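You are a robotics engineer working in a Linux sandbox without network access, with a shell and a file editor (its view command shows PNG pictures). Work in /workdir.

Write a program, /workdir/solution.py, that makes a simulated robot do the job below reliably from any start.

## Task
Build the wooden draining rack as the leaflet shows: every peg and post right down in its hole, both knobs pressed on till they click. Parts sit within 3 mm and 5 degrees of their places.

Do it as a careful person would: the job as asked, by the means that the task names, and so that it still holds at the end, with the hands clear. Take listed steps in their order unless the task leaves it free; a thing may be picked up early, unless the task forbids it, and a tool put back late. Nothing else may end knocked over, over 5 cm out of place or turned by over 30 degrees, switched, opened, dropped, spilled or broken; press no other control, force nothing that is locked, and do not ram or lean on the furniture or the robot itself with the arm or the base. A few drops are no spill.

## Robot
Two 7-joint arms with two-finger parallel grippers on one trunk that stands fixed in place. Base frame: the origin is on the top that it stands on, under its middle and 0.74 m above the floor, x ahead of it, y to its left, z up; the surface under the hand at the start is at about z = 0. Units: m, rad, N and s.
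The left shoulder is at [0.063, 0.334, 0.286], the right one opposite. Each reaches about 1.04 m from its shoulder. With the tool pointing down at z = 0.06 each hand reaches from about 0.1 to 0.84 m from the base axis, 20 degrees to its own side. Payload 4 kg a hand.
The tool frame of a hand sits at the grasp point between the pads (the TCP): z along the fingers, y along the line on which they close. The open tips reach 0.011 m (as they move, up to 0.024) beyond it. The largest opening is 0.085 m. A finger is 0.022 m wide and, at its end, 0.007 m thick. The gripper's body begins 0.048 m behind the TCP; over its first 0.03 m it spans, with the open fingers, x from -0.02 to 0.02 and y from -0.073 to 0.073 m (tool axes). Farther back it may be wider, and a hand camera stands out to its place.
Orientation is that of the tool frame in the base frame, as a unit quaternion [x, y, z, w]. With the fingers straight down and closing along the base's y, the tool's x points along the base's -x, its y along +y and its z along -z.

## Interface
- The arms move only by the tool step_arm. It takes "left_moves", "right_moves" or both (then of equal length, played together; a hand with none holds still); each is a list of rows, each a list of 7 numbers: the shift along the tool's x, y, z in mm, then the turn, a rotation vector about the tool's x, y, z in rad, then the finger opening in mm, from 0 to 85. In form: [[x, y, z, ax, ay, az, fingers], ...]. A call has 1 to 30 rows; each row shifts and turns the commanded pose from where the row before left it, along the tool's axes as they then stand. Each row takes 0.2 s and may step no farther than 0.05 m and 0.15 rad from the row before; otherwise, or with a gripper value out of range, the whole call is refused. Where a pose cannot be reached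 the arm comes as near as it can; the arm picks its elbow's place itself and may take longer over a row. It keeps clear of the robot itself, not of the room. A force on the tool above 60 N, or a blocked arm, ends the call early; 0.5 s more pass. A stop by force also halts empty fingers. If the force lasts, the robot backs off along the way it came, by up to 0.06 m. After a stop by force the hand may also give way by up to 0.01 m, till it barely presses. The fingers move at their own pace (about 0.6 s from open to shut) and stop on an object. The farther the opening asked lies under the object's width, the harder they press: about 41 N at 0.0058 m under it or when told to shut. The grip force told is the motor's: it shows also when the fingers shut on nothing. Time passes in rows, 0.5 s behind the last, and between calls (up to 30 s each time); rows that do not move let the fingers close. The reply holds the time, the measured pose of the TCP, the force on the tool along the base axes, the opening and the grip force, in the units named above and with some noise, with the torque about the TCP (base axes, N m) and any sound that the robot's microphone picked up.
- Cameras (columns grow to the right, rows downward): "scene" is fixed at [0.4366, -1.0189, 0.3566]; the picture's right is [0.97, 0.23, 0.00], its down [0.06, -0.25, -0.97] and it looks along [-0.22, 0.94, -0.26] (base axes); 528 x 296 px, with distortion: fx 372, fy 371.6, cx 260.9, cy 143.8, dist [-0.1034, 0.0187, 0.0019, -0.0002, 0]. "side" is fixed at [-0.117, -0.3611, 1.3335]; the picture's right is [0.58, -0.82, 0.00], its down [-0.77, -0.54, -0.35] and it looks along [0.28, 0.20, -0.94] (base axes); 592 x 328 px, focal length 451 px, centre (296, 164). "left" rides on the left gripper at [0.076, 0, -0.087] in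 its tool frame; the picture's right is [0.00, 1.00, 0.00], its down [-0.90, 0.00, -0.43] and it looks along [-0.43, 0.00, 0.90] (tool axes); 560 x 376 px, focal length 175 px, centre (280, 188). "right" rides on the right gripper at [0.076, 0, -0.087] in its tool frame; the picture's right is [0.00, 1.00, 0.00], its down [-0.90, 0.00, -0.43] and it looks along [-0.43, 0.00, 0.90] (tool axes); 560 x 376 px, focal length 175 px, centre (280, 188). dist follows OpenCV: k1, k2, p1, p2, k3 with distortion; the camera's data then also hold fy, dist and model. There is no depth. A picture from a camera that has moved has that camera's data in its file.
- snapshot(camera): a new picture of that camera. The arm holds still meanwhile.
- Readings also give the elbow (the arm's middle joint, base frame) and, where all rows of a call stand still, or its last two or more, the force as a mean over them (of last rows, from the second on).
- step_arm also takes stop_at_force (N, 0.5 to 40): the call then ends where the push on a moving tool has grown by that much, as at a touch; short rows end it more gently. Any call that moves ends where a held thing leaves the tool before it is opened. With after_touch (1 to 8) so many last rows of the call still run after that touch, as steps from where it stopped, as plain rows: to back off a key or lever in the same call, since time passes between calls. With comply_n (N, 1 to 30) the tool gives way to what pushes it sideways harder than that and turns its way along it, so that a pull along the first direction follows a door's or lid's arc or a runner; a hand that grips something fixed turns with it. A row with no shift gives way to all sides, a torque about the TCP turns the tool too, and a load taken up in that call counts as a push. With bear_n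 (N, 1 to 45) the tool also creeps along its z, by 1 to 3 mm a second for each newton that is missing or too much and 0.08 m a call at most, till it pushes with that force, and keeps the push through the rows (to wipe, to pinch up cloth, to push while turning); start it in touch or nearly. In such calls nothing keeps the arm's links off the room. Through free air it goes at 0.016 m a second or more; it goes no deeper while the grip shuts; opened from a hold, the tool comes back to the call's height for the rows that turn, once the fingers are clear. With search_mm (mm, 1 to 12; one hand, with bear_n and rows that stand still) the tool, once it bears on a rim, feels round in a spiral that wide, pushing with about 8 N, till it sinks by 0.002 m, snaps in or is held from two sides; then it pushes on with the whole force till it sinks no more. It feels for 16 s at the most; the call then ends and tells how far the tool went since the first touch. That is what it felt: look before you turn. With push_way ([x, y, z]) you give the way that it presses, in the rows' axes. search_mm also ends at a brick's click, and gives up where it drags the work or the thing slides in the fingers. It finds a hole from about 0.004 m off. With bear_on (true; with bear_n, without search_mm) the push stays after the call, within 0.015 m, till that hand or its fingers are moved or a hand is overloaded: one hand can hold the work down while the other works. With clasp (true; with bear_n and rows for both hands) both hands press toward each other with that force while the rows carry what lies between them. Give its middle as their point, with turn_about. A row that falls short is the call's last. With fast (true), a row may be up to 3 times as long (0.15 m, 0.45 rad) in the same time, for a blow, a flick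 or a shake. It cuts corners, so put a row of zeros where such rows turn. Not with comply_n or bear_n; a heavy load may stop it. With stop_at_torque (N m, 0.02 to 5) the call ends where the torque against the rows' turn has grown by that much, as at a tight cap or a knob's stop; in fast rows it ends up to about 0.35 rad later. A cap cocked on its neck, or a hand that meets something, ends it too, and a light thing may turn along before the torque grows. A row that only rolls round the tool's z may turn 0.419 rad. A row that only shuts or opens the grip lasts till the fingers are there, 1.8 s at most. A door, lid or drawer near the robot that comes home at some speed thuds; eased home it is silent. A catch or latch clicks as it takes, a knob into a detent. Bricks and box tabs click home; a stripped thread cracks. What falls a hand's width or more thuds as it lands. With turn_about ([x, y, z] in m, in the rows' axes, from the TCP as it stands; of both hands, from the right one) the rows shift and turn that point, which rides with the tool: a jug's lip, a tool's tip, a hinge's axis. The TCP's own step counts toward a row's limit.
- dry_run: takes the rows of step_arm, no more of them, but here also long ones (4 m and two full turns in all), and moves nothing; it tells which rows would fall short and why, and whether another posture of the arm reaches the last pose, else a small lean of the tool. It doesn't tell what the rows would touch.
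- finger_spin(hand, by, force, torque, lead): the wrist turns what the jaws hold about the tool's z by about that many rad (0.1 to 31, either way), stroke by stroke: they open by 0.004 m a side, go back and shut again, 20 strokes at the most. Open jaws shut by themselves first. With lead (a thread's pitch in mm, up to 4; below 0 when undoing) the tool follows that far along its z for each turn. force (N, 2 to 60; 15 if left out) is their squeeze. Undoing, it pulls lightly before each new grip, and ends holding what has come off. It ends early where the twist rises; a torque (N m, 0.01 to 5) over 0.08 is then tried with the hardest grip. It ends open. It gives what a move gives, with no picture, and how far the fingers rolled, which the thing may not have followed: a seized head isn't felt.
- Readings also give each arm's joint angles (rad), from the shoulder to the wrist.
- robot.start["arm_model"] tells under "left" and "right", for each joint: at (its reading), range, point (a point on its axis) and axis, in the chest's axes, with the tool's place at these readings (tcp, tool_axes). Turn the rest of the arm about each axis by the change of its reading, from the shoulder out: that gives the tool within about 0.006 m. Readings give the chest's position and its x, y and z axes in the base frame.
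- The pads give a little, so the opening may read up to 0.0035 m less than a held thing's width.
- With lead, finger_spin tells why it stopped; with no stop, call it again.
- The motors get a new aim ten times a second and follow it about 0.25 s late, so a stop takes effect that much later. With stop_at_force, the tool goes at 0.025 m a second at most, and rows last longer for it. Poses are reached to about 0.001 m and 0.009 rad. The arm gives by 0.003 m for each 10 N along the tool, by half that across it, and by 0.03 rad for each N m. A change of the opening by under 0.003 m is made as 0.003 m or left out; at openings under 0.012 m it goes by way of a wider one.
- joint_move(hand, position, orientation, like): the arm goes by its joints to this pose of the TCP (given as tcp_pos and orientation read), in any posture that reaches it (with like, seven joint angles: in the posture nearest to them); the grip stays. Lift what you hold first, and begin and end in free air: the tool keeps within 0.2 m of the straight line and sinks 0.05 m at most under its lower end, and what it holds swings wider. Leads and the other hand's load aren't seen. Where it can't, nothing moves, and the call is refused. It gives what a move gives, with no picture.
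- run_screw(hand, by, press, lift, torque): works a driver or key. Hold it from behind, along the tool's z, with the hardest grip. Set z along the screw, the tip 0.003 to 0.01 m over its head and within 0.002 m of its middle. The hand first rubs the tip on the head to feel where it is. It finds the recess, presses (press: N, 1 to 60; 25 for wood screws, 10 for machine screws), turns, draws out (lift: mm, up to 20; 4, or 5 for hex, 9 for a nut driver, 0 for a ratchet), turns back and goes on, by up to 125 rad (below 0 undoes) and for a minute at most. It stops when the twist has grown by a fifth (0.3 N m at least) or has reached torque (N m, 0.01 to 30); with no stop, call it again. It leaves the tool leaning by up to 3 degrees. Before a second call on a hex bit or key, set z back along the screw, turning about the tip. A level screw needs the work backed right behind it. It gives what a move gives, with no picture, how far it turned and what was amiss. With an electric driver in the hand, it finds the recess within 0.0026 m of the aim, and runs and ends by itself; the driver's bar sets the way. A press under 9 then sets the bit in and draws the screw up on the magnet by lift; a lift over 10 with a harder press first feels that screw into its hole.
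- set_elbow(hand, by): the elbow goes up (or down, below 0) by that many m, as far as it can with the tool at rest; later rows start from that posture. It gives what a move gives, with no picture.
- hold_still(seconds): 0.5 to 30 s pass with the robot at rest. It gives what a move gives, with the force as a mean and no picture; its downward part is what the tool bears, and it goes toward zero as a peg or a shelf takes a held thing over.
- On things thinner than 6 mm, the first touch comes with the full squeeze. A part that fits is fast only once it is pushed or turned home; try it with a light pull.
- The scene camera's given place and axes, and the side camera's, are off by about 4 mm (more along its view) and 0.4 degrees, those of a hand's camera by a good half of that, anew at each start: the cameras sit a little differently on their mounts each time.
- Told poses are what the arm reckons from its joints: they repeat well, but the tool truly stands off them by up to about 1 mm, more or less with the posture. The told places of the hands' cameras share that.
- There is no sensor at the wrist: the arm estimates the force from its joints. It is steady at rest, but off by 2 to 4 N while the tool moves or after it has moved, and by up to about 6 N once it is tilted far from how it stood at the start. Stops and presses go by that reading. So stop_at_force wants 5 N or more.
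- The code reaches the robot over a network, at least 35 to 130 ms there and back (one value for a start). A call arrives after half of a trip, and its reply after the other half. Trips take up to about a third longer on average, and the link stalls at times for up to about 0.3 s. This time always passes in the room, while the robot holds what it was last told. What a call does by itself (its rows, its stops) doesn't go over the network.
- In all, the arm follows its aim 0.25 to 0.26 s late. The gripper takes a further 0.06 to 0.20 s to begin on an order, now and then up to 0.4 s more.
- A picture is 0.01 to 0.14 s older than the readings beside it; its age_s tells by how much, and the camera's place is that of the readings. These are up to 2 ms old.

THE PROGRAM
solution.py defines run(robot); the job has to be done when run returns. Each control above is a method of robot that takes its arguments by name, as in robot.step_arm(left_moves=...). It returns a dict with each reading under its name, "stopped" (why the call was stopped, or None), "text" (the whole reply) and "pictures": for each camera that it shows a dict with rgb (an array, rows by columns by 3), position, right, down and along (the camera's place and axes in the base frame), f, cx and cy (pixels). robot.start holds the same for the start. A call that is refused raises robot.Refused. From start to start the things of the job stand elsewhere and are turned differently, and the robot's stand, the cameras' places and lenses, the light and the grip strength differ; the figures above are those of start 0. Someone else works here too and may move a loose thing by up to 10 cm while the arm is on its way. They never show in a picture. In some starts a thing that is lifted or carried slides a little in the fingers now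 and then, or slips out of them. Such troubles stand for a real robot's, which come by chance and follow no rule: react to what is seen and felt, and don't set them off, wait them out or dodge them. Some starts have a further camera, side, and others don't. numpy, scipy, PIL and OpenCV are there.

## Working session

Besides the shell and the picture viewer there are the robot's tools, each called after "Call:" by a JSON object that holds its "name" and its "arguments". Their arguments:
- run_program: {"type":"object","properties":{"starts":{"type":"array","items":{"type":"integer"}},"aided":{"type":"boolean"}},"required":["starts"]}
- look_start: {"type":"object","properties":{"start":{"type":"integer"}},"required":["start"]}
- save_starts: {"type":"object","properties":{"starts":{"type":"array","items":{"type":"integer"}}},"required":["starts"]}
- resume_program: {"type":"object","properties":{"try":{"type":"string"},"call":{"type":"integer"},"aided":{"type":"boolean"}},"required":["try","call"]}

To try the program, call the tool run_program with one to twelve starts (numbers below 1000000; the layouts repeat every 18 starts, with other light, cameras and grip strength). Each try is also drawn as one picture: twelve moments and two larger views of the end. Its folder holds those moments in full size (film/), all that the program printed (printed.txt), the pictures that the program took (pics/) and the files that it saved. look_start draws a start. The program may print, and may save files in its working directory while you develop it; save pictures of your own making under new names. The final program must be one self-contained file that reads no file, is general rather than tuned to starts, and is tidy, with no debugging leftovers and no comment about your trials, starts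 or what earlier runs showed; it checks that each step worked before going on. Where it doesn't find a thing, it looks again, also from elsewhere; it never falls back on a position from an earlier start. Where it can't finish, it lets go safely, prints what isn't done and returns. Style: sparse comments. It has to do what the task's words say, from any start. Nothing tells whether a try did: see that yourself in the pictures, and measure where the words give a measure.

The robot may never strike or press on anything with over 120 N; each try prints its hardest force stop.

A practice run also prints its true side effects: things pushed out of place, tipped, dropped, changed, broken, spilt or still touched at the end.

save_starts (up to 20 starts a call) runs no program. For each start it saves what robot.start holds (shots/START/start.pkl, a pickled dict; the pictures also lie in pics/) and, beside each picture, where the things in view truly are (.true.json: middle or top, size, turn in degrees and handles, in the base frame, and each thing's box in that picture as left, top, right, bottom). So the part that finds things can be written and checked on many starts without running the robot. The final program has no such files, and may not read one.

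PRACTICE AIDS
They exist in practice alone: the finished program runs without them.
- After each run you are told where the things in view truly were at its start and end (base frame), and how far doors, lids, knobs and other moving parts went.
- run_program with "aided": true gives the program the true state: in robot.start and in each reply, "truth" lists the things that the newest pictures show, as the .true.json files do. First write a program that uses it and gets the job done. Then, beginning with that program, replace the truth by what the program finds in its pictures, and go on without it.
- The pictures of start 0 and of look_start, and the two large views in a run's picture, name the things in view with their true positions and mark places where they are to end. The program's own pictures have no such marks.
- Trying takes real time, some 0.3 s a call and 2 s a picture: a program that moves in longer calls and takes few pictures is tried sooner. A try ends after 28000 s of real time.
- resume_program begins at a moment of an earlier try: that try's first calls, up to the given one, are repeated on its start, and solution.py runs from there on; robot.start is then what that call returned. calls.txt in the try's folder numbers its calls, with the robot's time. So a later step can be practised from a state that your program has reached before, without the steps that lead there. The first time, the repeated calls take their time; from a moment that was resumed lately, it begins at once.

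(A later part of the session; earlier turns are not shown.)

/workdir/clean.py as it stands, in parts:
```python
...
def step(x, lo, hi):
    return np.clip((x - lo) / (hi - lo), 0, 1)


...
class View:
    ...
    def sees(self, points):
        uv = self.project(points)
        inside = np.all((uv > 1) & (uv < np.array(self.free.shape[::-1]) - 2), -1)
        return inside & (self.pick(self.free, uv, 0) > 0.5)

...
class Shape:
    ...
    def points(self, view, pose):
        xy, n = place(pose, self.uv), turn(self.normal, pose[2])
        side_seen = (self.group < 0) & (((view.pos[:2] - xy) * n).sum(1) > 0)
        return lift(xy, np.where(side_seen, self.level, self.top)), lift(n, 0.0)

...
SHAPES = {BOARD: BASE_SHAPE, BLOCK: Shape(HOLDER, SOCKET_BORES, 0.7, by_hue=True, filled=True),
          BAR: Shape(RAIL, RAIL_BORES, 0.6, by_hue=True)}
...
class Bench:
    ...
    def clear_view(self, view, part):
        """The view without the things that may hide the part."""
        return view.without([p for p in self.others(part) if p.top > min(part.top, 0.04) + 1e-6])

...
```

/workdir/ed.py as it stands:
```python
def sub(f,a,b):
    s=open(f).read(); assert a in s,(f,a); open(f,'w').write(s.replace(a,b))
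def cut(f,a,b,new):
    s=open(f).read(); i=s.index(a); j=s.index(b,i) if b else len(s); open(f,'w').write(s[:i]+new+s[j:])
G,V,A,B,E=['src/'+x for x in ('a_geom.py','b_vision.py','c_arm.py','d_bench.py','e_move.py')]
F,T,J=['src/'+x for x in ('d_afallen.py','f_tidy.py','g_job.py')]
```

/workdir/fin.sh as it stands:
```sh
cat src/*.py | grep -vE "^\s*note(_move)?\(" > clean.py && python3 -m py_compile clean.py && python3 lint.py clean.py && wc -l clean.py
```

```bash
cd /workdir && sed -n 60,160p src/d_bench.py; grep -n "weight" src/b_vision.py | head -30; grep -n "def points" -A22 src/b_vision.py
```

```text
    def relief(self, *skip):
        return Relief(*self.heights(*skip))

    def nooks(self, part, level):
        """The relief for work close above a level, and under the rail."""
        roof = self.rail if self.rail in self.base.riders else None
        return Relief(*(h * (h > level + 0.001) for h in self.heights(part, roof)), roof)

    def room(self, part, level):
        """For each place, how far it is from the table's edge and from anything higher than the level."""
        free = (self.heights(part)[1] <= level + 0.001) & self.table[FINE_IN_COARSE]
        return cv2.distanceTransform(np.uint8(free), cv2.DIST_L2, 5) * FINE.cell

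    def free_spots(self, part):
        room = np.minimum(self.room(part, 0.0), 0.09) - 0.03 * norm(FINE.xy - part.middle[:2])
        room[(FINE.xy[..., 0] < 0.12) | (FINE.xy[..., 0] > self.wall - 0.17) | (abs(FINE.xy[..., 1]) > 0.55)] = -1
        spots = []
        while len(spots) < 30 and room.max() > 0.025:
            spots.append((room.max(), FINE.xy[np.unravel_index(room.argmax(), room.shape)]))
            room[norm(FINE.xy - spots[-1][1]) < 0.06] = -1
        return spots

    def ground(self, holes=True):
        """The heights of the faces that a part may fall on."""
        heights = COARSE.paint(self.base.solids() + self.holder.solids())
        for stand, bores, floor in ((self.base, BORES, HOLE_FLOOR), (self.holder, SOCKET_BORES, SOCKET_FLOOR)) * holes:
            for u, v, r in bores:
                heights[norm(COARSE.xy - place(stand.pose, (u, v))) < r] = floor
        return heights

    def level(self, point):
        height = float(self.ground(False)[COARSE.index(point)])
        return height * (height < point[2])

    def astray(self):
        """The loose parts that don't stand upright on the table."""
        return [p for p in self.others(*self.base.riders, *self.holder.riders) if p.lean > 0.05 or p.origin[2] > 0.004]

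    def clear_view(self, view, part):
        """The view without the things that may hide the part."""
        return view.without([p for p in self.others(part) if p.top > min(part.top, 0.04) + 1e-6])

    def past_riders(self, view, part):
        """The view without the fitted parts that may hide a part on or over the base."""
        near = norm((view.pos - part.origin)[:2])
        return view.without([p for p in self.base.riders if p.kind is BAR or norm((view.pos - p.origin)[:2]) < near])

    def refit(self, view, part, reach):
        """A standing part's pose as the view shows it, and the share of its edges that agree."""
        view = self.clear_view(view, part)
        if part.kind not in SHAPES:
            move, agree = trace(view, part, 1.5 * reach)
            return part.pose + move, agree
        pose, agree = SHAPES[part.kind].fit(view, part.pose, 0, 0)
        if agree < 0.85:
            wider = SHAPES[part.kind].fit(view, part.pose, reach, 6 * reach)
            pose, agree = wider if wider[1] > max(agree + 0.1, 0.6) else (pose, agree)
        return pose, agree

    def locate(self, views, part, reach):
        """The same, from the two best of the nearest views."""
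        fits = [self.refit(v, part, reach) for v in self.nearest(views, lift(part.origin, part.top))[:4]]
        poses, agree = zip(*sorted(fits + [(part.pose, 0.0)], key=lambda fit: -fit[1])[:2])
        return np.average(poses, 0, np.array(agree) ** 4 + 1e-9), np.mean(agree)

    def sight(self, view, part):
        """Corrects a standing part's place from one view, and tells whether it is there as far as that shows."""
        (pose, agree), exposure = self.refit(view, part, 0.006), self.exposure(view, part)
        note('   sight', part.kind.name, (pose - part.pose) * 1000, agree)
        if min(agree, exposure) > 0.5:
            part.put(pose)
        return agree >= (0.15 if part in self.confirmed else 0.4) * exposure

    def exposure(self, view, part):
        """From 0 for a flat part that is out of sight to 1 for one with plenty of edges in view."""
        if part.kind not in SHAPES:
            return 1.0
        points, _ = SHAPES[part.kind].points(view, part.pose)
        return step(self.clear_view(view, part).sees(points).mean(), 0.05, 0.25)

    def nearest(self, views, point):
        return sorted(views, key=lambda v: norm(v.pos - point) - v.sees(point))

    def area(self, part):
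        return self.table & (norm(COARSE.xy - part.origin[:2]) < part.range)

    def stayed(self, views, part):
        """Tells whether the part is still where it was, and if so corrects its place."""
        if part.range > 0.2:
            return False
        pose, agree = self.locate(views, part, 0.005)
        note('   stayed', part.kind.name, (pose - part.pose) * 1000, agree)
        if agree > 0.65:
            part.put(pose)
        return agree > 0.65

    def find(self, views, part, known):
        """Searches for a standing part by its colour and edges, and tells whether it found it."""
        kind, views = part.kind, [v.without(known, 3) for v in views]
        layer, heights = LOOKS[kind]
        image = np.min([COARSE.mosaic(views, layer, z) for z in heights], 0) * self.table
139:        self.weight = np.where(self.group < 0, outline, 1.0)
174:        return uv, p[:, 2], step(contrast, 0.025, 0.12) * self.weight * no_shadow, pixel
194:        agree = (abs(self.misfit(view, x[:3], seen) - x[3:][kind]) < 0.8) & (seen[2] > 0.1 * self.weight)
263:        weight = step(rise, 0.3 * contrast, contrast) * view.pick(view.free, found, 0)
266:            w = weight / (1 + ((off - rows @ x) / 0.4) ** 2)
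269:    agree = (abs(off - rows @ x) < 0.8) & (weight > 0.2)
288:        total, weight = np.zeros(self.shape), np.full(self.shape, 1e-3)
292:            weight += w
293:        return (total / weight).astype(np.float32)
142:    def points(self, view, pose):
143-        xy, n = place(pose, self.uv), turn(self.normal, pose[2])
144-        side_seen = (self.group < 0) & (((view.pos[:2] - xy) * n).sum(1) > 0)
145-        return lift(xy, np.where(side_seen, self.level, self.top)), lift(n, 0.0)
146-
147-    def search(self, views, pose, reach, swing):
148-        """The pose within reach and swing at which the edges show best."""
149-        line = np.linspace(-reach, reach, 2 * min(int(reach / 0.0015), 7) + 1)
150-        shifts = lift(np.stack(np.meshgrid(line, line), -1).reshape(-1, 1, 2), 0.0)
151-        turns = np.linspace(-swing, swing, 2 * min(int(swing / 0.012), 5) + 1)
152-        score = np.zeros((len(turns), len(shifts)))
153-        for view in views:
154-            p, n = self.points(view, pose)
155-            images = [view.light + 1.5 * view.yellow, 0.3 * view.light + 2.2 * view.yellow]
156-            gy, gx = np.stack([np.gradient(cv2.GaussianBlur(i, (0, 0), 0.9)) * view.free for i in images], -1)
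157-            d = view.project(p + 0.001 * n) - view.project(p)
158-            d /= norm(d)[:, None]
159-            for i, a in enumerate(turns):
160-                uv = np.round(view.project(lift(turn(p[:, :2] - pose[:2], a) + pose[:2], p[:, 2]) + shifts)).astype(int)
161-                u, v = np.clip(uv[..., 0], 0, gx.shape[1] - 1), np.clip(uv[..., 1], 0, gx.shape[0] - 1)
162-                rise = gx[v, u, self.hued] * d[:, 0] + gy[v, u, self.hued] * d[:, 1]
163-                score[i] += np.tanh(rise * (u == uv[..., 0]) * (v == uv[..., 1]) / 0.1) @ self.sought
164-        i, k = np.unravel_index(score.argmax(), score.shape)
```

```bash
cd /workdir && cat > /tmp/e.py <<'EOF'
from ed import *
sub(B, """        points, _ = SHAPES[part.kind].points(view, part.pose)
        return step(self.clear_view(view, part).sees(points).mean(), 0.05, 0.25)
""", """        shape = SHAPES[part.kind]
        seen = self.clear_view(view, part).sees(shape.points(view, part.pose)[0])
        return step(np.average(seen, weights=shape.weight), 0.02, 0.22)
""")
EOF
PYTHONPATH=. python3 /tmp/e.py && sh fin.sh && cp clean.py solution.py && md5sum solution.py; grep -n "def sees" -A8 src/*.py; grep -n -i "range\b" src/*.py | grep -v "in range" | head -30; grep -n "COARSE *=\|FINE *=" -A2 src/*.py
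```

```text
undefined top self
2042 clean.py
978b2181759c05f71475486f0c3ca21c  solution.py
src/b_vision.py:94:    def sees(self, points):
src/b_vision.py-95-        uv = self.project(points)
src/b_vision.py-96-        inside = np.all((uv > 1) & (uv < np.array(self.free.shape[::-1]) - 2), -1)
src/b_vision.py-97-        return inside & (self.pick(self.free, uv, 0) > 0.5)
src/b_vision.py-98-
src/b_vision.py-99-    def edges(self, image, points, normals, reach):
src/b_vision.py-100-        uv = self.project(points)
src/b_vision.py-101-        along = self.project(points + 0.001 * normals) - uv
src/b_vision.py-102-        found, rise = self.rises(image, uv, along / np.maximum(norm(along), 1e-9)[:, None], reach)
src/a_geom.py:97:    ring = heading(np.arange(24) * np.pi / 12)
src/a_geom.py:200:    """A thing's pose: the middle of its foot and its axes. Riders go where it goes; range is how far off it may be."""
src/a_geom.py:204:        self.riders, self.range = [], np.inf
src/b_vision.py:107:        t = np.arange(-reach - 0.5, reach + 0.6, 0.25)
src/b_vision.py:111:        a, b, c = (rise[np.arange(len(k)), k + i] for i in (-1, 0, 1))
src/b_vision.py:253:    line = np.arange(-reach, reach + 0.1, 0.5 if reach < 12 else 1.0)
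src/b_vision.py:279:        self.xy = np.stack(np.meshgrid(np.arange(*x, cell), np.arange(*y, cell), indexing='ij'), -1)
src/b_vision.py:306:        for a in np.arange(0, np.pi, 0.035) if len(size) > 1 else [0]:
src/c_arm.py:124:        index, keep = np.arange(len(path)), [0, len(path) - 1]
src/c_arm.py:260:        levels = np.arange(0, 0.5, 0.01)
src/d_afallen.py:72:    leans = [(a, False) for a in np.arange(pace, limit, pace)] + [(a, True) for a in kind.rests]
src/d_afallen.py:75:        for yaw in np.arange(count) * 2 * np.pi / count:
src/d_afallen.py:84:    cells, heights = COARSE.xy[area], np.arange(0.002, 0.2, 0.004)
src/d_afallen.py:147:    angles = [(yaw, lean, 0) for lean in KNOB.rests for yaw in np.arange(36 if lean % np.pi else 1) * np.pi / 18]
src/d_afallen.py:151:    ways = heading(np.arange(48) * np.pi / 24)
src/d_bench.py:145:        return self.table & (norm(COARSE.xy - part.origin[:2]) < part.range)
src/d_bench.py:149:        if part.range > 0.2:
src/d_bench.py:237:        sizes = np.bincount(labels.flat) * (np.arange(labels.max() + 1) > 0)
src/d_bench.py:255:                part.range = 0.16
src/d_bench.py:271:        for z in np.arange(0.04, 0.29, 0.02):
src/e_move.py:86:        psi = bearing + (np.arange(-3.1, 3.11, 0.1) if psi is None else wrap(np.asarray(psi) - bearing))
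src/f_tidy.py:37:        for distance in np.arange(0.012, 0.17, 0.012):
src/f_tidy.py:62:        psi = np.arctan2(-part.axes[0, 1], part.axes[1, 1]) + np.arange(0, 24, 1 if any_side else 12) * np.pi / 12
src/f_tidy.py:68:                                                        np.arange(-1.05, 0.61, 0.15)):
src/f_tidy.py:134:        for way in lift(heading(yaw + np.pi / 12 * np.array([6, 18] if on_edge else range(24))), 0.0):
src/f_tidy.py:138:                swept = np.vstack([spine + s * way for s in np.arange(0.012, stroke + 0.01, 0.006)])
src/f_tidy.py:151:            psi, options = np.arctan2(stroke[1], stroke[0]) + np.arange(8) * np.pi / 4, []
src/f_tidy.py:152:            for arm, tilt in itertools.product(self.arms, np.arange(-0.9, 0.61, 0.15)):
src/b_vision.py:332:COARSE, FINE = Sheet(0.004), Sheet(0.002)
src/b_vision.py:333:COARSE_IN_FINE, FINE_IN_COARSE = FINE.index(COARSE.xy), COARSE.index(FINE.xy)
```

Call:
{"name": "run_program", "arguments": {"starts": [2017,2018,2019,2020,2022,2024,2025,2026,2027,2028,2029,2030]}}

```text
start 2017: the program ran to its end; ended at 748 s after 470 calls; force stops 0; side effects: none; picture: runs/039_start2017/film.png
truly, at the start (base frame, m): rack base middle [0.323, -0.09, 0.015], turned -90.0 degrees; plate peg middle [0.233, 0.148, 0.056], turned -69.0 degrees; plate peg middle [0.217, 0.19, 0.056], turned -69.0 degrees; plate peg middle [0.275, 0.164, 0.056], turned -69.0 degrees; plate peg middle [0.259, 0.206, 0.056], turned -69.0 degrees; plate peg middle [0.317, 0.18, 0.056], turned -69.0 degrees; plate peg middle [0.301, 0.222, 0.056], turned -69.0 degrees; plate peg middle [0.359, 0.196, 0.056], turned -69.0 degrees; plate peg middle [0.343, 0.238, 0.056], turned -69.0 degrees; rail post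 middle [0.402, 0.212, 0.089], turned -69.0 degrees; rail post middle [0.385, 0.254, 0.089], turned -69.0 degrees; cloth rail middle [0.127, -0.064, 0.007], turned -99.0 degrees; cutlery pot middle [0.407, -0.29, 0.048], turned -175.0 degrees; rail knob middle [0.215, -0.272, 0.013], turned 31.0 degrees; rail knob middle [0.207, -0.394, 0.013], turned 158.0 degrees; rack leaflet middle [0.599, -0.065, 0.133], turned -89.0 degrees
truly, at the end (base frame, m): rack base middle [0.323, -0.09, 0.015], turned -90.0 degrees; plate peg middle [0.277, -0.055, 0.058], turned -117.0 degrees; plate peg middle [0.277, -0.095, 0.058], turned -147.0 degrees; plate peg middle [0.277, 0.025, 0.058], turned 178.0 degrees; plate peg middle [0.277, -0.015, 0.058], turned 174.0 degrees; plate peg middle [0.335, -0.055, 0.058], turned 129.0 degrees; plate peg middle [0.335, -0.095, 0.058], turned 92.0 degrees; plate peg middle [0.335, 0.025, 0.058], turned 141.0 degrees; plate peg middle [0.335, -0.015, 0.058], turned 92.0 degrees; rail post middle [0.375, 0.038, 0.091], turned 39.0 degrees; rail post middle [0.375, -0.218, 0.091], turned 104.0 degrees; cloth rail middle [0.376, -0.09, 0.152], turned -90.0 degrees; cutlery pot middle [0.304, -0.175, 0.058], turned 5.0 degrees; rail knob middle [0.375, -0.218, 0.172], turned 66.0 degrees; rail knob middle [0.375, 0.038, 0.172], turned -90.0 degrees; base seal middle [0.288, -0.58, 0.023], turned -90.0 degrees
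truly, parts that move: white pizza box right lid wing turns from 90 (shut) to 0 (open) degrees: 0 at the start, 0 to 0 on the way, 0 at the end

start 2018: the program ran to its end; ended at 747 s after 502 calls; force stops 0; side effects: none; picture: runs/039_start2018/film.png
truly, at the start (base frame, m): rack base middle [0.3, 0.028, 0.015], turned -97.0 degrees; plate peg middle [0.171, 0.271, 0.056], turned -101.0 degrees; plate peg middle [0.179, 0.315, 0.056], turned -101.0 degrees; plate peg middle [0.215, 0.263, 0.056], turned -101.0 degrees; plate peg middle [0.223, 0.307, 0.056], turned -101.0 degrees; plate peg middle [0.259, 0.254, 0.056], turned -101.0 degrees; plate peg middle [0.268, 0.298, 0.056], turned -101.0 degrees; plate peg middle [0.303, 0.245, 0.056], turned -101.0 degrees; plate peg middle [0.312, 0.29, 0.056], turned -101.0 degrees; rail post middle [0.347, 0.237, 0.089], turned -101.0 degrees; rail post middle [0.356, 0.281, 0.089], turned -101.0 degrees; cloth rail middle [0.425, -0.033, 0.007], turned -91.0 degrees; cutlery pot middle [0.391, -0.286, 0.048], turned 116.0 degrees; rail knob middle [0.178, -0.15, 0.013], turned -140.0 degrees; rail knob middle [0.278, -0.219, 0.013], turned 14.0 degrees; rack leaflet middle [0.624, 0.032, 0.133], turned -90.0 degrees
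truly, at the end (base frame, m): rack base middle [0.301, 0.028, 0.015], turned -97.0 degrees; plate peg middle [0.259, 0.068, 0.058], turned -147.0 degrees; plate peg middle [0.254, 0.029, 0.058], turned 147.0 degrees; plate peg middle [0.268, 0.148, 0.058], turned 138.0 degrees; plate peg middle [0.264, 0.108, 0.058], turned 139.0 degrees; plate peg middle [0.316, 0.062, 0.058], turned 119.0 degrees; plate peg middle [0.312, 0.022, 0.058], turned 91.0 degrees; plate peg middle [0.325, 0.141, 0.058], turned 162.0 degrees; plate peg middle [0.321, 0.101, 0.058], turned 83.0 degrees; rail post middle [0.367, 0.15, 0.091], turned -19.0 degrees; rail post middle [0.337, -0.105, 0.091], turned -151.0 degrees; cloth rail middle [0.353, 0.022, 0.152], turned -97.0 degrees; cutlery pot middle [0.272, -0.053, 0.058], turned -159.0 degrees; rail knob middle [0.338, -0.105, 0.172], turned 100.0 degrees; rail knob middle [0.367, 0.15, 0.172], turned -21.0 degrees; plinth ring middle [0.273, -0.765, 0.007], turned -90.0 degrees
truly, parts that move: white pizza box lid flap turns from 90 (shut) to 0 (open) degrees: 0 at the start, 0 to 0 on the way, 0 at the end

start 2019: the program ran to its end; ended at 752 s after 480 calls; force stops 0; side effects: none; picture: runs/039_start2019/film.png
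truly, at the start (base frame, m): rack base middle [0.302, -0.07, 0.015], turned -89.0 degrees; plate peg middle [0.181, 0.231, 0.056], turned -92.0 degrees; plate peg middle [0.183, 0.276, 0.056], turned -92.0 degrees; plate peg middle [0.226, 0.229, 0.056], turned -92.0 degrees; plate peg middle [0.228, 0.274, 0.056], turned -92.0 degrees; plate peg middle [0.271, 0.228, 0.056], turned -92.0 degrees; plate peg middle [0.273, 0.273, 0.056], turned -92.0 degrees; plate peg middle [0.316, 0.226, 0.056], turned -92.0 degrees; plate peg middle [0.318, 0.271, 0.056], turned -92.0 degrees; rail post middle [0.361, 0.225, 0.089], turned -92.0 degrees; rail post middle [0.363, 0.27, 0.089], turned -92.0 degrees; cloth rail middle [0.431, -0.219, 0.007], turned -82.0 degrees; cutlery pot middle [0.35, -0.318, 0.048], turned 175.0 degrees; rail knob middle [0.271, -0.316, 0.013], turned 96.0 degrees; rail knob middle [0.258, -0.358, 0.013], turned 0.0 degrees; rack leaflet middle [0.587, -0.04, 0.133], turned -90.0 degrees
truly, at the end (base frame, m): rack base middle [0.302, -0.07, 0.015], turned -89.0 degrees; plate peg middle [0.255, -0.036, 0.058], turned -161.0 degrees; plate peg middle [0.256, -0.076, 0.058], turned -161.0 degrees; plate peg middle [0.253, 0.044, 0.058], turned 179.0 degrees; plate peg middle [0.254, 0.004, 0.058], turned 164.0 degrees; plate peg middle [0.313, -0.034, 0.058], turned 130.0 degrees; plate peg middle [0.314, -0.075, 0.058], turned 100.0 degrees; plate peg middle [0.311, 0.046, 0.058], turned 126.0 degrees; plate peg middle [0.312, 0.006, 0.058], turned 97.0 degrees; rail post middle [0.35, 0.06, 0.091], turned -29.0 degrees; rail post middle [0.357, -0.196, 0.091], turned -141.0 degrees; cloth rail middle [0.354, -0.068, 0.152], turned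 -89.0 degrees; cutlery pot middle [0.284, -0.154, 0.058], turned -86.0 degrees; rail knob middle [0.35, 0.06, 0.172], turned 128.0 degrees; rail knob middle [0.357, -0.196, 0.172], turned 60.0 degrees; base seal middle [0.238, -0.53, 0.023], turned -90.0 degrees
truly, parts that move: white pizza box lid flap turns from 90 (shut) to 0 (open) degrees: 0 at the start, 0 to 0 on the way, 0 at the end

start 2020: the program ran to its end; ended at 783 s after 525 calls; force stops 0; side effects: none; picture: runs/039_start2020/film.png
truly, at the start (base frame, m): rack base middle [0.238, -0.025, 0.015], turned -78.0 degrees; plate peg middle [0.143, 0.183, 0.056], turned -78.0 degrees; plate peg middle [0.133, 0.227, 0.056], turned -78.0 degrees; plate peg middle [0.187, 0.192, 0.056], turned -78.0 degrees; plate peg middle [0.177, 0.236, 0.056], turned -78.0 degrees; plate peg middle [0.231, 0.202, 0.056], turned -78.0 degrees; plate peg middle [0.221, 0.246, 0.056], turned -78.0 degrees; plate peg middle [0.275, 0.211, 0.056], turned -78.0 degrees; plate peg middle [0.265, 0.255, 0.056], turned -78.0 degrees; rail post middle [0.319, 0.221, 0.089], turned -78.0 degrees; rail post middle [0.309, 0.265, 0.089], turned -78.0 degrees; cloth rail middle [0.428, -0.094, 0.007], turned 84.0 degrees; cutlery pot middle [0.326, -0.272, 0.048], turned 132.0 degrees; rail knob middle [0.156, -0.224, 0.013], turned -62.0 degrees; rail knob middle [0.254, -0.308, 0.013], turned 55.0 degrees; rack leaflet middle [0.587, -0.04, 0.133], turned -90.0 degrees
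truly, at the end (base frame, m): rack base middle [0.238, -0.025, 0.015], turned -78.0 degrees; plate peg middle [0.186, 0.0, 0.058], turned -108.0 degrees; plate peg middle [0.194, -0.039, 0.058], turned -86.0 degrees; plate peg middle [0.169, 0.078, 0.058], turned 177.0 degrees; plate peg middle [0.177, 0.039, 0.058], turned -165.0 degrees; plate peg middle [0.242, 0.012, 0.058], turned 150.0 degrees; plate peg middle [0.251, -0.027, 0.058], turned 127.0 degrees; plate peg middle [0.225, 0.09, 0.058], turned 128.0 degrees; plate peg middle [0.234, 0.051, 0.058], turned 129.0 degrees; rail post middle [0.262, 0.111, 0.091], turned -89.0 degrees; rail post middle [0.316, -0.139, 0.091], turned -121.0 degrees; cloth rail middle [0.289, -0.014, 0.152], turned 102.0 degrees; cutlery pot middle [0.236, -0.113, 0.058], turned -161.0 degrees; rail knob middle [0.262, 0.111, 0.172], turned -127.0 degrees; rail knob middle [0.316, -0.139, 0.172], turned -108.0 degrees; base seal middle [0.238, -0.53, 0.023], turned -90.0 degrees
truly, parts that move: white pizza box lid flap turns from 90 (shut) to 0 (open) degrees: 0 at the start, 0 to 0 on the way, 0 at the end
Looking again: the rail is not where it was

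start 2022: the program ran to its end; ended at 812 s after 539 calls; force stops 0; side effects: none; picture: runs/039_start2022/film.png
truly, at the start (base frame, m): rack base middle [0.244, -0.076, 0.015], turned -156.0 degrees; plate peg middle [0.265, 0.197, 0.056], turned -117.0 degrees; plate peg middle [0.286, 0.237, 0.056], turned -117.0 degrees; plate peg middle [0.305, 0.176, 0.056], turned -117.0 degrees; plate peg middle [0.326, 0.216, 0.056], turned -117.0 degrees; plate peg middle [0.345, 0.156, 0.056], turned -117.0 degrees; plate peg middle [0.366, 0.196, 0.056], turned -117.0 degrees; plate peg middle [0.385, 0.135, 0.056], turned -117.0 degrees; plate peg middle [0.406, 0.175, 0.056], turned -117.0 degrees; rail post middle [0.425, 0.114, 0.089], turned -117.0 degrees; rail post middle [0.446, 0.154, 0.089], turned -117.0 degrees; cloth rail middle [0.489, -0.081, 0.007], turned 92.0 degrees; cutlery pot middle [0.339, -0.273, 0.048], turned -109.0 degrees; rail knob middle [0.261, -0.361, 0.013], turned -137.0 degrees; rail knob middle [0.197, -0.401, 0.013], turned -143.0 degrees; peg holder middle [0.356, 0.176, 0.012], turned -117.0 degrees
truly, at the end (base frame, m): rack base middle [0.244, -0.076, 0.015], turned -156.0 degrees; plate peg middle [0.257, -0.02, 0.058], turned 4.0 degrees; plate peg middle [0.22, -0.036, 0.058], turned 65.0 degrees; plate peg middle [0.329, 0.013, 0.058], turned 31.0 degrees; plate peg middle [0.293, -0.003, 0.058], turned 68.0 degrees; plate peg middle [0.281, -0.072, 0.058], turned 62.0 degrees; plate peg middle [0.244, -0.089, 0.058], turned 12.0 degrees; plate peg middle [0.354, -0.04, 0.058], turned 67.0 degrees; plate peg middle [0.317, -0.056, 0.058], turned 23.0 degrees; rail post middle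 [0.382, -0.071, 0.091], turned -120.0 degrees; rail post middle [0.149, -0.176, 0.091], turned 141.0 degrees; cloth rail middle [0.265, -0.124, 0.152], turned 25.0 degrees; cutlery pot middle [0.158, -0.093, 0.058], turned -13.0 degrees; rail knob middle [0.149, -0.176, 0.172], turned -83.0 degrees; rail knob middle [0.382, -0.071, 0.172], turned -69.0 degrees; base seal middle [0.288, -0.58, 0.023], turned -90.0 degrees
truly, parts that move: white pizza box right lid wing turns from 90 (shut) to 0 (open) degrees: 0 at the start, 0 to 0 on the way, 0 at the end
Looking again: the pot is not between the fingers

start 2024: the program ran to its end; ended at 726 s after 483 calls; force stops 0; side effects: none; picture: runs/039_start2024/film.png
truly, at the start (base frame, m): rack base middle [0.253, -0.07, 0.015], turned -41.0 degrees; plate peg middle [0.221, 0.131, 0.056], turned -65.0 degrees; plate peg middle [0.202, 0.172, 0.056], turned -65.0 degrees; plate peg middle [0.262, 0.15, 0.056], turned -65.0 degrees; plate peg middle [0.243, 0.191, 0.056], turned -65.0 degrees; plate peg middle [0.303, 0.169, 0.056], turned -65.0 degrees; plate peg middle [0.284, 0.21, 0.056], turned -65.0 degrees; plate peg middle [0.344, 0.188, 0.056], turned -65.0 degrees; plate peg middle [0.325, 0.229, 0.056], turned -65.0 degrees; rail post middle [0.384, 0.207, 0.089], turned -65.0 degrees; rail post middle [0.365, 0.247, 0.089], turned -65.0 degrees; cloth rail middle [0.473, -0.236, 0.007], turned 87.0 degrees; cutlery pot middle [0.377, -0.285, 0.048], turned 72.0 degrees; rail knob middle [0.306, -0.289, 0.013], turned -45.0 degrees; rail knob middle [0.386, -0.397, 0.013], turned 158.0 degrees; rack leaflet middle [0.623, -0.116, 0.133], turned -89.0 degrees
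truly, at the end (base frame, m): rack base middle [0.253, -0.07, 0.015], turned -41.0 degrees; plate peg middle [0.196, -0.082, 0.058], turned -137.0 degrees; plate peg middle [0.227, -0.107, 0.058], turned -97.0 degrees; plate peg middle [0.136, -0.029, 0.058], turned -136.0 degrees; plate peg middle [0.166, -0.056, 0.058], turned -143.0 degrees; plate peg middle [0.234, -0.038, 0.058], turned -161.0 degrees; plate peg middle [0.265, -0.064, 0.058], turned 146.0 degrees; plate peg middle [0.174, 0.014, 0.058], turned -172.0 degrees; plate peg middle [0.204, -0.012, 0.058], turned 146.0 degrees; rail post middle [0.19, 0.053, 0.091], turned 74.0 degrees; rail post middle [0.384, -0.114, 0.091], turned -122.0 degrees; cloth rail middle [0.286, -0.031, 0.152], turned 139.0 degrees; cutlery pot middle [0.305, -0.141, 0.058], turned -179.0 degrees; rail knob middle [0.384, -0.114, 0.172], turned 22.0 degrees; rail knob middle [0.19, 0.053, 0.172], turned -128.0 degrees; base seal middle [0.288, -0.58, 0.023], turned -90.0 degrees
truly, parts that move: white pizza box right lid wing turns from 90 (shut) to 0 (open) degrees: 0 at the start, 0 to 0 on the way, 0 at the end

start 2025: the program ran to its end; ended at 1103 s after 678 calls; force stops 0; side effects: none; picture: runs/039_start2025/film.png
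truly, at the start (base frame, m): rack base middle [0.202, -0.075, 0.015], turned -88.0 degrees; plate peg middle [0.279, 0.228, 0.056], turned -123.0 degrees; plate peg middle [0.303, 0.266, 0.056], turned -123.0 degrees; plate peg middle [0.317, 0.204, 0.056], turned -123.0 degrees; plate peg middle [0.341, 0.242, 0.056], turned -123.0 degrees; plate peg middle [0.355, 0.179, 0.056], turned -123.0 degrees; plate peg middle [0.379, 0.217, 0.056], turned -123.0 degrees; plate peg middle [0.392, 0.155, 0.056], turned -123.0 degrees; plate peg middle [0.417, 0.193, 0.056], turned -123.0 degrees; rail post middle [0.43, 0.131, 0.089], turned -123.0 degrees; rail post middle [0.455, 0.168, 0.089], turned -123.0 degrees; cloth rail middle [0.416, -0.105, 0.007], turned -128.0 degrees; cutlery pot middle [0.341, -0.341, 0.048], turned -5.0 degrees; rail knob middle [0.201, -0.288, 0.013], turned -114.0 degrees; rail knob middle [0.334, -0.261, 0.013], turned -98.0 degrees; rack leaflet middle [0.637, -0.09, 0.133], turned -90.0 degrees
truly, at the end (base frame, m): rack base middle [0.202, -0.075, 0.015], turned -88.0 degrees; plate peg middle [0.154, -0.042, 0.058], turned -155.0 degrees; plate peg middle [0.156, -0.082, 0.058], turned 147.0 degrees; plate peg middle [0.151, 0.038, 0.058], turned 105.0 degrees; plate peg middle [0.153, -0.002, 0.058], turned 155.0 degrees; plate peg middle [0.212, -0.04, 0.058], turned 133.0 degrees; plate peg middle [0.214, -0.08, 0.058], turned 79.0 degrees; plate peg middle [0.209, 0.04, 0.058], turned 144.0 degrees; plate peg middle [0.211, 0.0, 0.058], turned 79.0 degrees; rail post middle [0.249, 0.055, 0.091], turned -153.0 degrees; rail post middle [0.259, -0.201, 0.091], turned -150.0 degrees; cloth rail middle [0.253, -0.073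, 0.152], turned -88.0 degrees; cutlery pot middle [0.185, -0.161, 0.058], turned 72.0 degrees; rail knob middle [0.258, -0.201, 0.172], turned -106.0 degrees; rail knob middle [0.249, 0.055, 0.172], turned 3.0 degrees; base seal middle [0.288, -0.58, 0.023], turned -90.0 degrees
truly, parts that move: white pizza box right lid wing turns from 90 (shut) to 0 (open) degrees: 0 at the start, 0 to 0 on the way, 0 at the end; white pizza box lid flap turns from 90 (shut) to 0 (open) degrees: 0 at the start, 0 to 0 on the way, 0 at the end
Looking again: the post slipped out of the fingers
Looking again: the knob does not go onto its post
Looking again: the knob does not go onto its post

start 2026: the program ran to its end; ended at 541 s after 362 calls; force stops 0; side effects: none; picture: runs/039_start2026/film.png
truly, at the start (base frame, m): rack base middle [0.25, -0.014, 0.015], turned -21.0 degrees; plate peg middle [0.15, 0.169, 0.056], turned -79.0 degrees; plate peg middle [0.141, 0.213, 0.056], turned -79.0 degrees; plate peg middle [0.194, 0.177, 0.056], turned -79.0 degrees; plate peg middle [0.185, 0.221, 0.056], turned -79.0 degrees; plate peg middle [0.238, 0.186, 0.056], turned -79.0 degrees; plate peg middle [0.229, 0.23, 0.056], turned -79.0 degrees; plate peg middle [0.282, 0.195, 0.056], turned -79.0 degrees; plate peg middle [0.273, 0.239, 0.056], turned -79.0 degrees; rail post middle [0.326, 0.204, 0.089], turned -79.0 degrees; rail post middle [0.318, 0.248, 0.089], turned -79.0 degrees; cloth rail middle [0.467, -0.024, 0.007], turned -84.0 degrees; cutlery pot middle [0.364, -0.271, 0.048], turned -166.0 degrees; rail knob middle [0.229, -0.196, 0.013], turned 61.0 degrees; rail knob middle [0.187, -0.321, 0.013], turned -30.0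 degrees; rack leaflet middle [0.631, 0.056, 0.133], turned -89.0 degrees
truly, at the end (base frame, m): rack base middle [0.249, -0.014, 0.015], turned -21.0 degrees; plate peg middle [0.15, 0.169, 0.056], turned -79.0 degrees; plate peg middle [0.141, 0.213, 0.056], turned -79.0 degrees; plate peg middle [0.194, 0.177, 0.056], turned -79.0 degrees; plate peg middle [0.185, 0.221, 0.056], turned -79.0 degrees; plate peg middle [0.238, 0.186, 0.056], turned -79.0 degrees; plate peg middle [0.229, 0.23, 0.056], turned -79.0 degrees; plate peg middle [0.282, 0.195, 0.056], turned -79.0 degrees; plate peg middle [0.273, 0.239, 0.056], turned -79.0 degrees; rail post middle [0.148, 0.078, 0.091], turned -73.0 degrees; rail post middle [0.384, -0.009, 0.091], turned 117.0 degrees; cloth rail middle [0.268, 0.045, 0.123], turned 155.0 degrees; cutlery pot middle [0.364, -0.271, 0.048], turned -166.0 degrees; rail knob middle [0.229, -0.196, 0.013], turned 61.0 degrees; rail knob middle [0.062, -0.007, 0.012], turned -167.0 degrees; plinth ring middle [0.273, -0.765, 0.007], turned -90.0 degrees
truly, parts that move: white pizza box lid flap turns from 90 (shut) to 0 (open) degrees: 0 at the start, 0 to 0 on the way, 0 at the end
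Looking again: the base is not where it was
Looking again: the knob has not stayed in its place
Not done (cannot find the knob). Still to do: knob, knob, peg, peg, peg, peg, peg, peg, peg, peg, pot, the last check.

start 2027: the program ran to its end; ended at 828 s after 529 calls; force stops 0; side effects: none; picture: runs/039_start2027/film.png
truly, at the start (base frame, m): rack base middle [0.274, 0.01, 0.015], turned -53.0 degrees; plate peg middle [0.274, 0.295, 0.056], turned -113.0 degrees; plate peg middle [0.292, 0.336, 0.056], turned -113.0 degrees; plate peg middle [0.316, 0.277, 0.056], turned -113.0 degrees; plate peg middle [0.333, 0.319, 0.056], turned -113.0 degrees; plate peg middle [0.357, 0.26, 0.056], turned -113.0 degrees; plate peg middle [0.375, 0.301, 0.056], turned -113.0 degrees; plate peg middle [0.399, 0.242, 0.056], turned -113.0 degrees; plate peg middle [0.416, 0.284, 0.056], turned -113.0 degrees; rail post middle [0.44, 0.225, 0.089], turned -113.0 degrees; rail post middle [0.458, 0.267, 0.089], turned -113.0 degrees; cloth rail middle [0.467, -0.122, 0.007], turned -92.0 degrees; cutlery pot middle [0.298, -0.301, 0.048], turned -13.0 degrees; rail knob middle [0.292, -0.204, 0.013], turned -59.0 degrees; rail knob middle [0.08, -0.166, 0.013], turned 91.0 degrees; rack leaflet middle [0.617, 0.017, 0.133], turned -86.0 degrees
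truly, at the end (base frame, m): rack base middle [0.274, 0.009, 0.015], turned -53.0 degrees; plate peg middle [0.216, 0.009, 0.058], turned -110.0 degrees; plate peg middle [0.241, -0.022, 0.058], turned -177.0 degrees; plate peg middle [0.168, 0.073, 0.058], turned -157.0 degrees; plate peg middle [0.192, 0.042, 0.058], turned -160.0 degrees; plate peg middle [0.262, 0.044, 0.058], turned 166.0 degrees; plate peg middle [0.287, 0.013, 0.058], turned 112.0 degrees; plate peg middle [0.214, 0.108, 0.058], turned 178.0 degrees; plate peg middle [0.238, 0.076, 0.058], turned 113.0 degrees; rail post middle [0.238, 0.143, 0.091], turned -51.0 degrees; rail post middle [0.393, -0.061, 0.091], turned -154.0 degrees; cloth rail middle [0.316, 0.041, 0.152], turned -53.0 degrees; cutlery pot middle [0.308, -0.07, 0.058], turned 170.0 degrees; rail knob middle [0.238, 0.143, 0.172], turned -98.0 degrees; rail knob middle [0.393, -0.061, 0.172], turned -20.0 degrees; plinth ring middle [0.273, -0.765, 0.007], turned -90.0 degrees
truly, parts that move: white pizza box lid flap turns from 90 (shut) to 0 (open) degrees: 0 at the start, 0 to 0 on the way, 0 at the end
Looking again: the knob is not where it was

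start 2028: the program ran to its end; ended at 665 s after 453 calls; force stops 0; side effects: none; picture: runs/039_start2028/film.png
truly, at the start (base frame, m): rack base middle [0.246, 0.111, 0.015], turned 87.0 degrees; plate peg middle [0.179, 0.361, 0.056], turned -95.0 degrees; plate peg middle [0.183, 0.406, 0.056], turned -95.0 degrees; plate peg middle [0.224, 0.357, 0.056], turned -95.0 degrees; plate peg middle [0.228, 0.402, 0.056], turned -95.0 degrees; plate peg middle [0.269, 0.354, 0.056], turned -95.0 degrees; plate peg middle [0.273, 0.398, 0.056], turned -95.0 degrees; plate peg middle [0.314, 0.35, 0.056], turned -95.0 degrees; plate peg middle [0.318, 0.395, 0.056], turned -95.0 degrees; rail post middle [0.359, 0.346, 0.089], turned -95.0 degrees; rail post middle [0.363, 0.391, 0.089], turned -95.0 degrees; cloth rail middle [0.388, 0.155, 0.007], turned -91.0 degrees; cutlery pot middle [0.113, -0.102, 0.048], turned 137.0 degrees; rail knob middle [0.36, -0.135, 0.013], turned 40.0 degrees; rail knob middle [0.268, -0.204, 0.013], turned -104.0 degrees; peg holder middle [0.271, 0.376, 0.012], turned -95.0 degrees
truly, at the end (base frame, m): rack base middle [0.246, 0.111, 0.015], turned 87.0 degrees; plate peg middle [0.291, 0.074, 0.058], turned -25.0 degrees; plate peg middle [0.292, 0.114, 0.058], turned -55.0 degrees; plate peg middle [0.287, -0.006, 0.058], turned -120.0 degrees; plate peg middle [0.289, 0.034, 0.058], turned -44.0 degrees; plate peg middle [0.233, 0.077, 0.058], turned -77.0 degrees; plate peg middle [0.234, 0.116, 0.058], turned -101.0 degrees; plate peg middle [0.229, -0.004, 0.058], turned -77.0 degrees; plate peg middle [0.231, 0.036, 0.058], turned -105.0 degrees; rail post middle [0.188, -0.015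, 0.091], turned -60.0 degrees; rail post middle [0.2, 0.241, 0.091], turned 94.0 degrees; cloth rail middle [0.195, 0.114, 0.152], turned -93.0 degrees; cutlery pot middle [0.271, 0.195, 0.058], turned 141.0 degrees; rail knob middle [0.2, 0.241, 0.172], turned 42.0 degrees; rail knob middle [0.188, -0.015, 0.172], turned -107.0 degrees; plinth ring middle [0.273, -0.665, 0.007], turned -90.0 degrees

start 2029: the program ran to its end; ended at 478 s after 272 calls; force stops 0; side effects: none; picture: runs/039_start2029/film.png
truly, at the start (base frame, m): rack base middle [0.243, -0.004, 0.015], turned -34.0 degrees; plate peg middle [0.252, 0.208, 0.056], turned -86.0 degrees; plate peg middle [0.249, 0.253, 0.056], turned -86.0 degrees; plate peg middle [0.297, 0.212, 0.056], turned -86.0 degrees; plate peg middle [0.294, 0.256, 0.056], turned -86.0 degrees; plate peg middle [0.342, 0.215, 0.056], turned -86.0 degrees; plate peg middle [0.339, 0.26, 0.056], turned -86.0 degrees; plate peg middle [0.387, 0.218, 0.056], turned -86.0 degrees; plate peg middle [0.384, 0.263, 0.056], turned -86.0 degrees; rail post middle [0.432, 0.221, 0.089], turned -86.0 degrees; rail post middle [0.429, 0.266, 0.089], turned -86.0 degrees; cloth rail middle [0.487, -0.079, 0.007], turned -87.0 degrees; cutlery pot middle [0.339, -0.262, 0.048], turned 14.0 degrees; rail knob middle [0.326, -0.181, 0.013], turned -158.0 degrees; rail knob middle [0.207, -0.226, 0.013], turned -71.0 degrees; rack leaflet middle [0.624, 0.079, 0.133], turned -90.0 degrees
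truly, at the end (base frame, m): rack base middle [0.243, -0.004, 0.015], turned -34.0 degrees; plate peg middle [0.252, 0.208, 0.056], turned -86.0 degrees; plate peg middle [0.249, 0.253, 0.056], turned -86.0 degrees; plate peg middle [0.297, 0.212, 0.056], turned -86.0 degrees; plate peg middle [0.294, 0.256, 0.056], turned -86.0 degrees; plate peg middle [0.342, 0.215, 0.056], turned -86.0 degrees; plate peg middle [0.339, 0.26, 0.056], turned -86.0 degrees; plate peg middle [0.387, 0.218, 0.056], turned -86.0 degrees; plate peg middle [0.384, 0.263, 0.056], turned -86.0 degrees; rail post middle [0.432, 0.221, 0.089], turned -86.0 degrees; rail post middle [0.429, 0.266, 0.089], turned -86.0 degrees; cloth rail middle [0.487, -0.079, 0.007], turned -87.0 degrees; cutlery pot middle [0.339, -0.262, 0.048], turned 14.0 degrees; rail knob middle [0.326, -0.181, 0.013], turned -158.0 degrees; rail knob middle [0.207, -0.226, 0.013], turned -71.0 degrees; plinth ring middle [0.273, -0.765, 0.007], turned -90.0 degrees
truly, parts that move: white pizza box lid flap turns from 90 (shut) to 0 (open) degrees: 0 at the start, 0 to 0 on the way, 0 at the end
Looking again: the holder is not where it was
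Looking again: the holder is not where it was
Not done (cannot find the rail). Still to do: post, post, rail, knob, knob, peg, peg, peg, peg, peg, peg, peg, peg, pot, the last check.

start 2030: the program ran to its end; ended at 938 s after 598 calls; force stops 0; side effects: none; picture: runs/039_start2030/film.png
truly, at the start (base frame, m): rack base middle [0.286, -0.037, 0.015], turned -93.0 degrees; plate peg middle [0.243, 0.197, 0.056], turned -102.0 degrees; plate peg middle [0.252, 0.241, 0.056], turned -102.0 degrees; plate peg middle [0.287, 0.187, 0.056], turned -102.0 degrees; plate peg middle [0.296, 0.231, 0.056], turned -102.0 degrees; plate peg middle [0.33, 0.177, 0.056], turned -102.0 degrees; plate peg middle [0.34, 0.221, 0.056], turned -102.0 degrees; plate peg middle [0.374, 0.168, 0.056], turned -102.0 degrees; plate peg middle [0.384, 0.212, 0.056], turned -102.0 degrees; rail post middle [0.418, 0.158, 0.089], turned -102.0 degrees; rail post middle [0.428, 0.202, 0.089], turned -102.0 degrees; cloth rail middle [0.42, -0.204, 0.007], turned 91.0 degrees; cutlery pot middle [0.316, -0.259, 0.048], turned -125.0 degrees; rail knob middle [0.19, -0.223, 0.013], turned 82.0 degrees; rail knob middle [0.152, -0.292, 0.013], turned 177.0 degrees; rack leaflet middle [0.581, -0.032, 0.133], turned -91.0 degrees
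truly, at the end (base frame, m): rack base middle [0.286, -0.037, 0.015], turned -93.0 degrees; plate peg middle [0.242, 0.0, 0.058], turned -133.0 degrees; plate peg middle [0.24, -0.04, 0.058], turned 166.0 degrees; plate peg middle [0.246, 0.079, 0.058], turned -18.0 degrees; plate peg middle [0.244, 0.04, 0.058], turned 149.0 degrees; plate peg middle [0.299, -0.003, 0.058], turned 132.0 degrees; plate peg middle [0.297, -0.043, 0.058], turned 93.0 degrees; plate peg middle [0.303, 0.077, 0.058], turned -79.0 degrees; plate peg middle [0.301, 0.037, 0.058], turned 125.0 degrees; rail post middle [0.344, 0.088, 0.091], turned -105.0 degrees; rail post middle [0.332, -0.168, 0.091], turned -171.0 degrees; cloth rail middle [0.339, -0.041, 0.152], turned 87.0 degrees; cutlery pot middle [0.26, -0.122, 0.058], turned -44.0 degrees; rail knob middle [0.332, -0.168, 0.172], turned 168.0 degrees; rail knob middle [0.344, 0.088, 0.172], turned 16.0 degrees; base seal middle [0.238, -0.53, 0.023], turned -90.0 degrees
truly, parts that move: white pizza box lid flap turns from 90 (shut) to 0 (open) degrees: 0 at the start, 0 to 0 on the way, 0 at the end
Looking again: the knob is not where it was
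```

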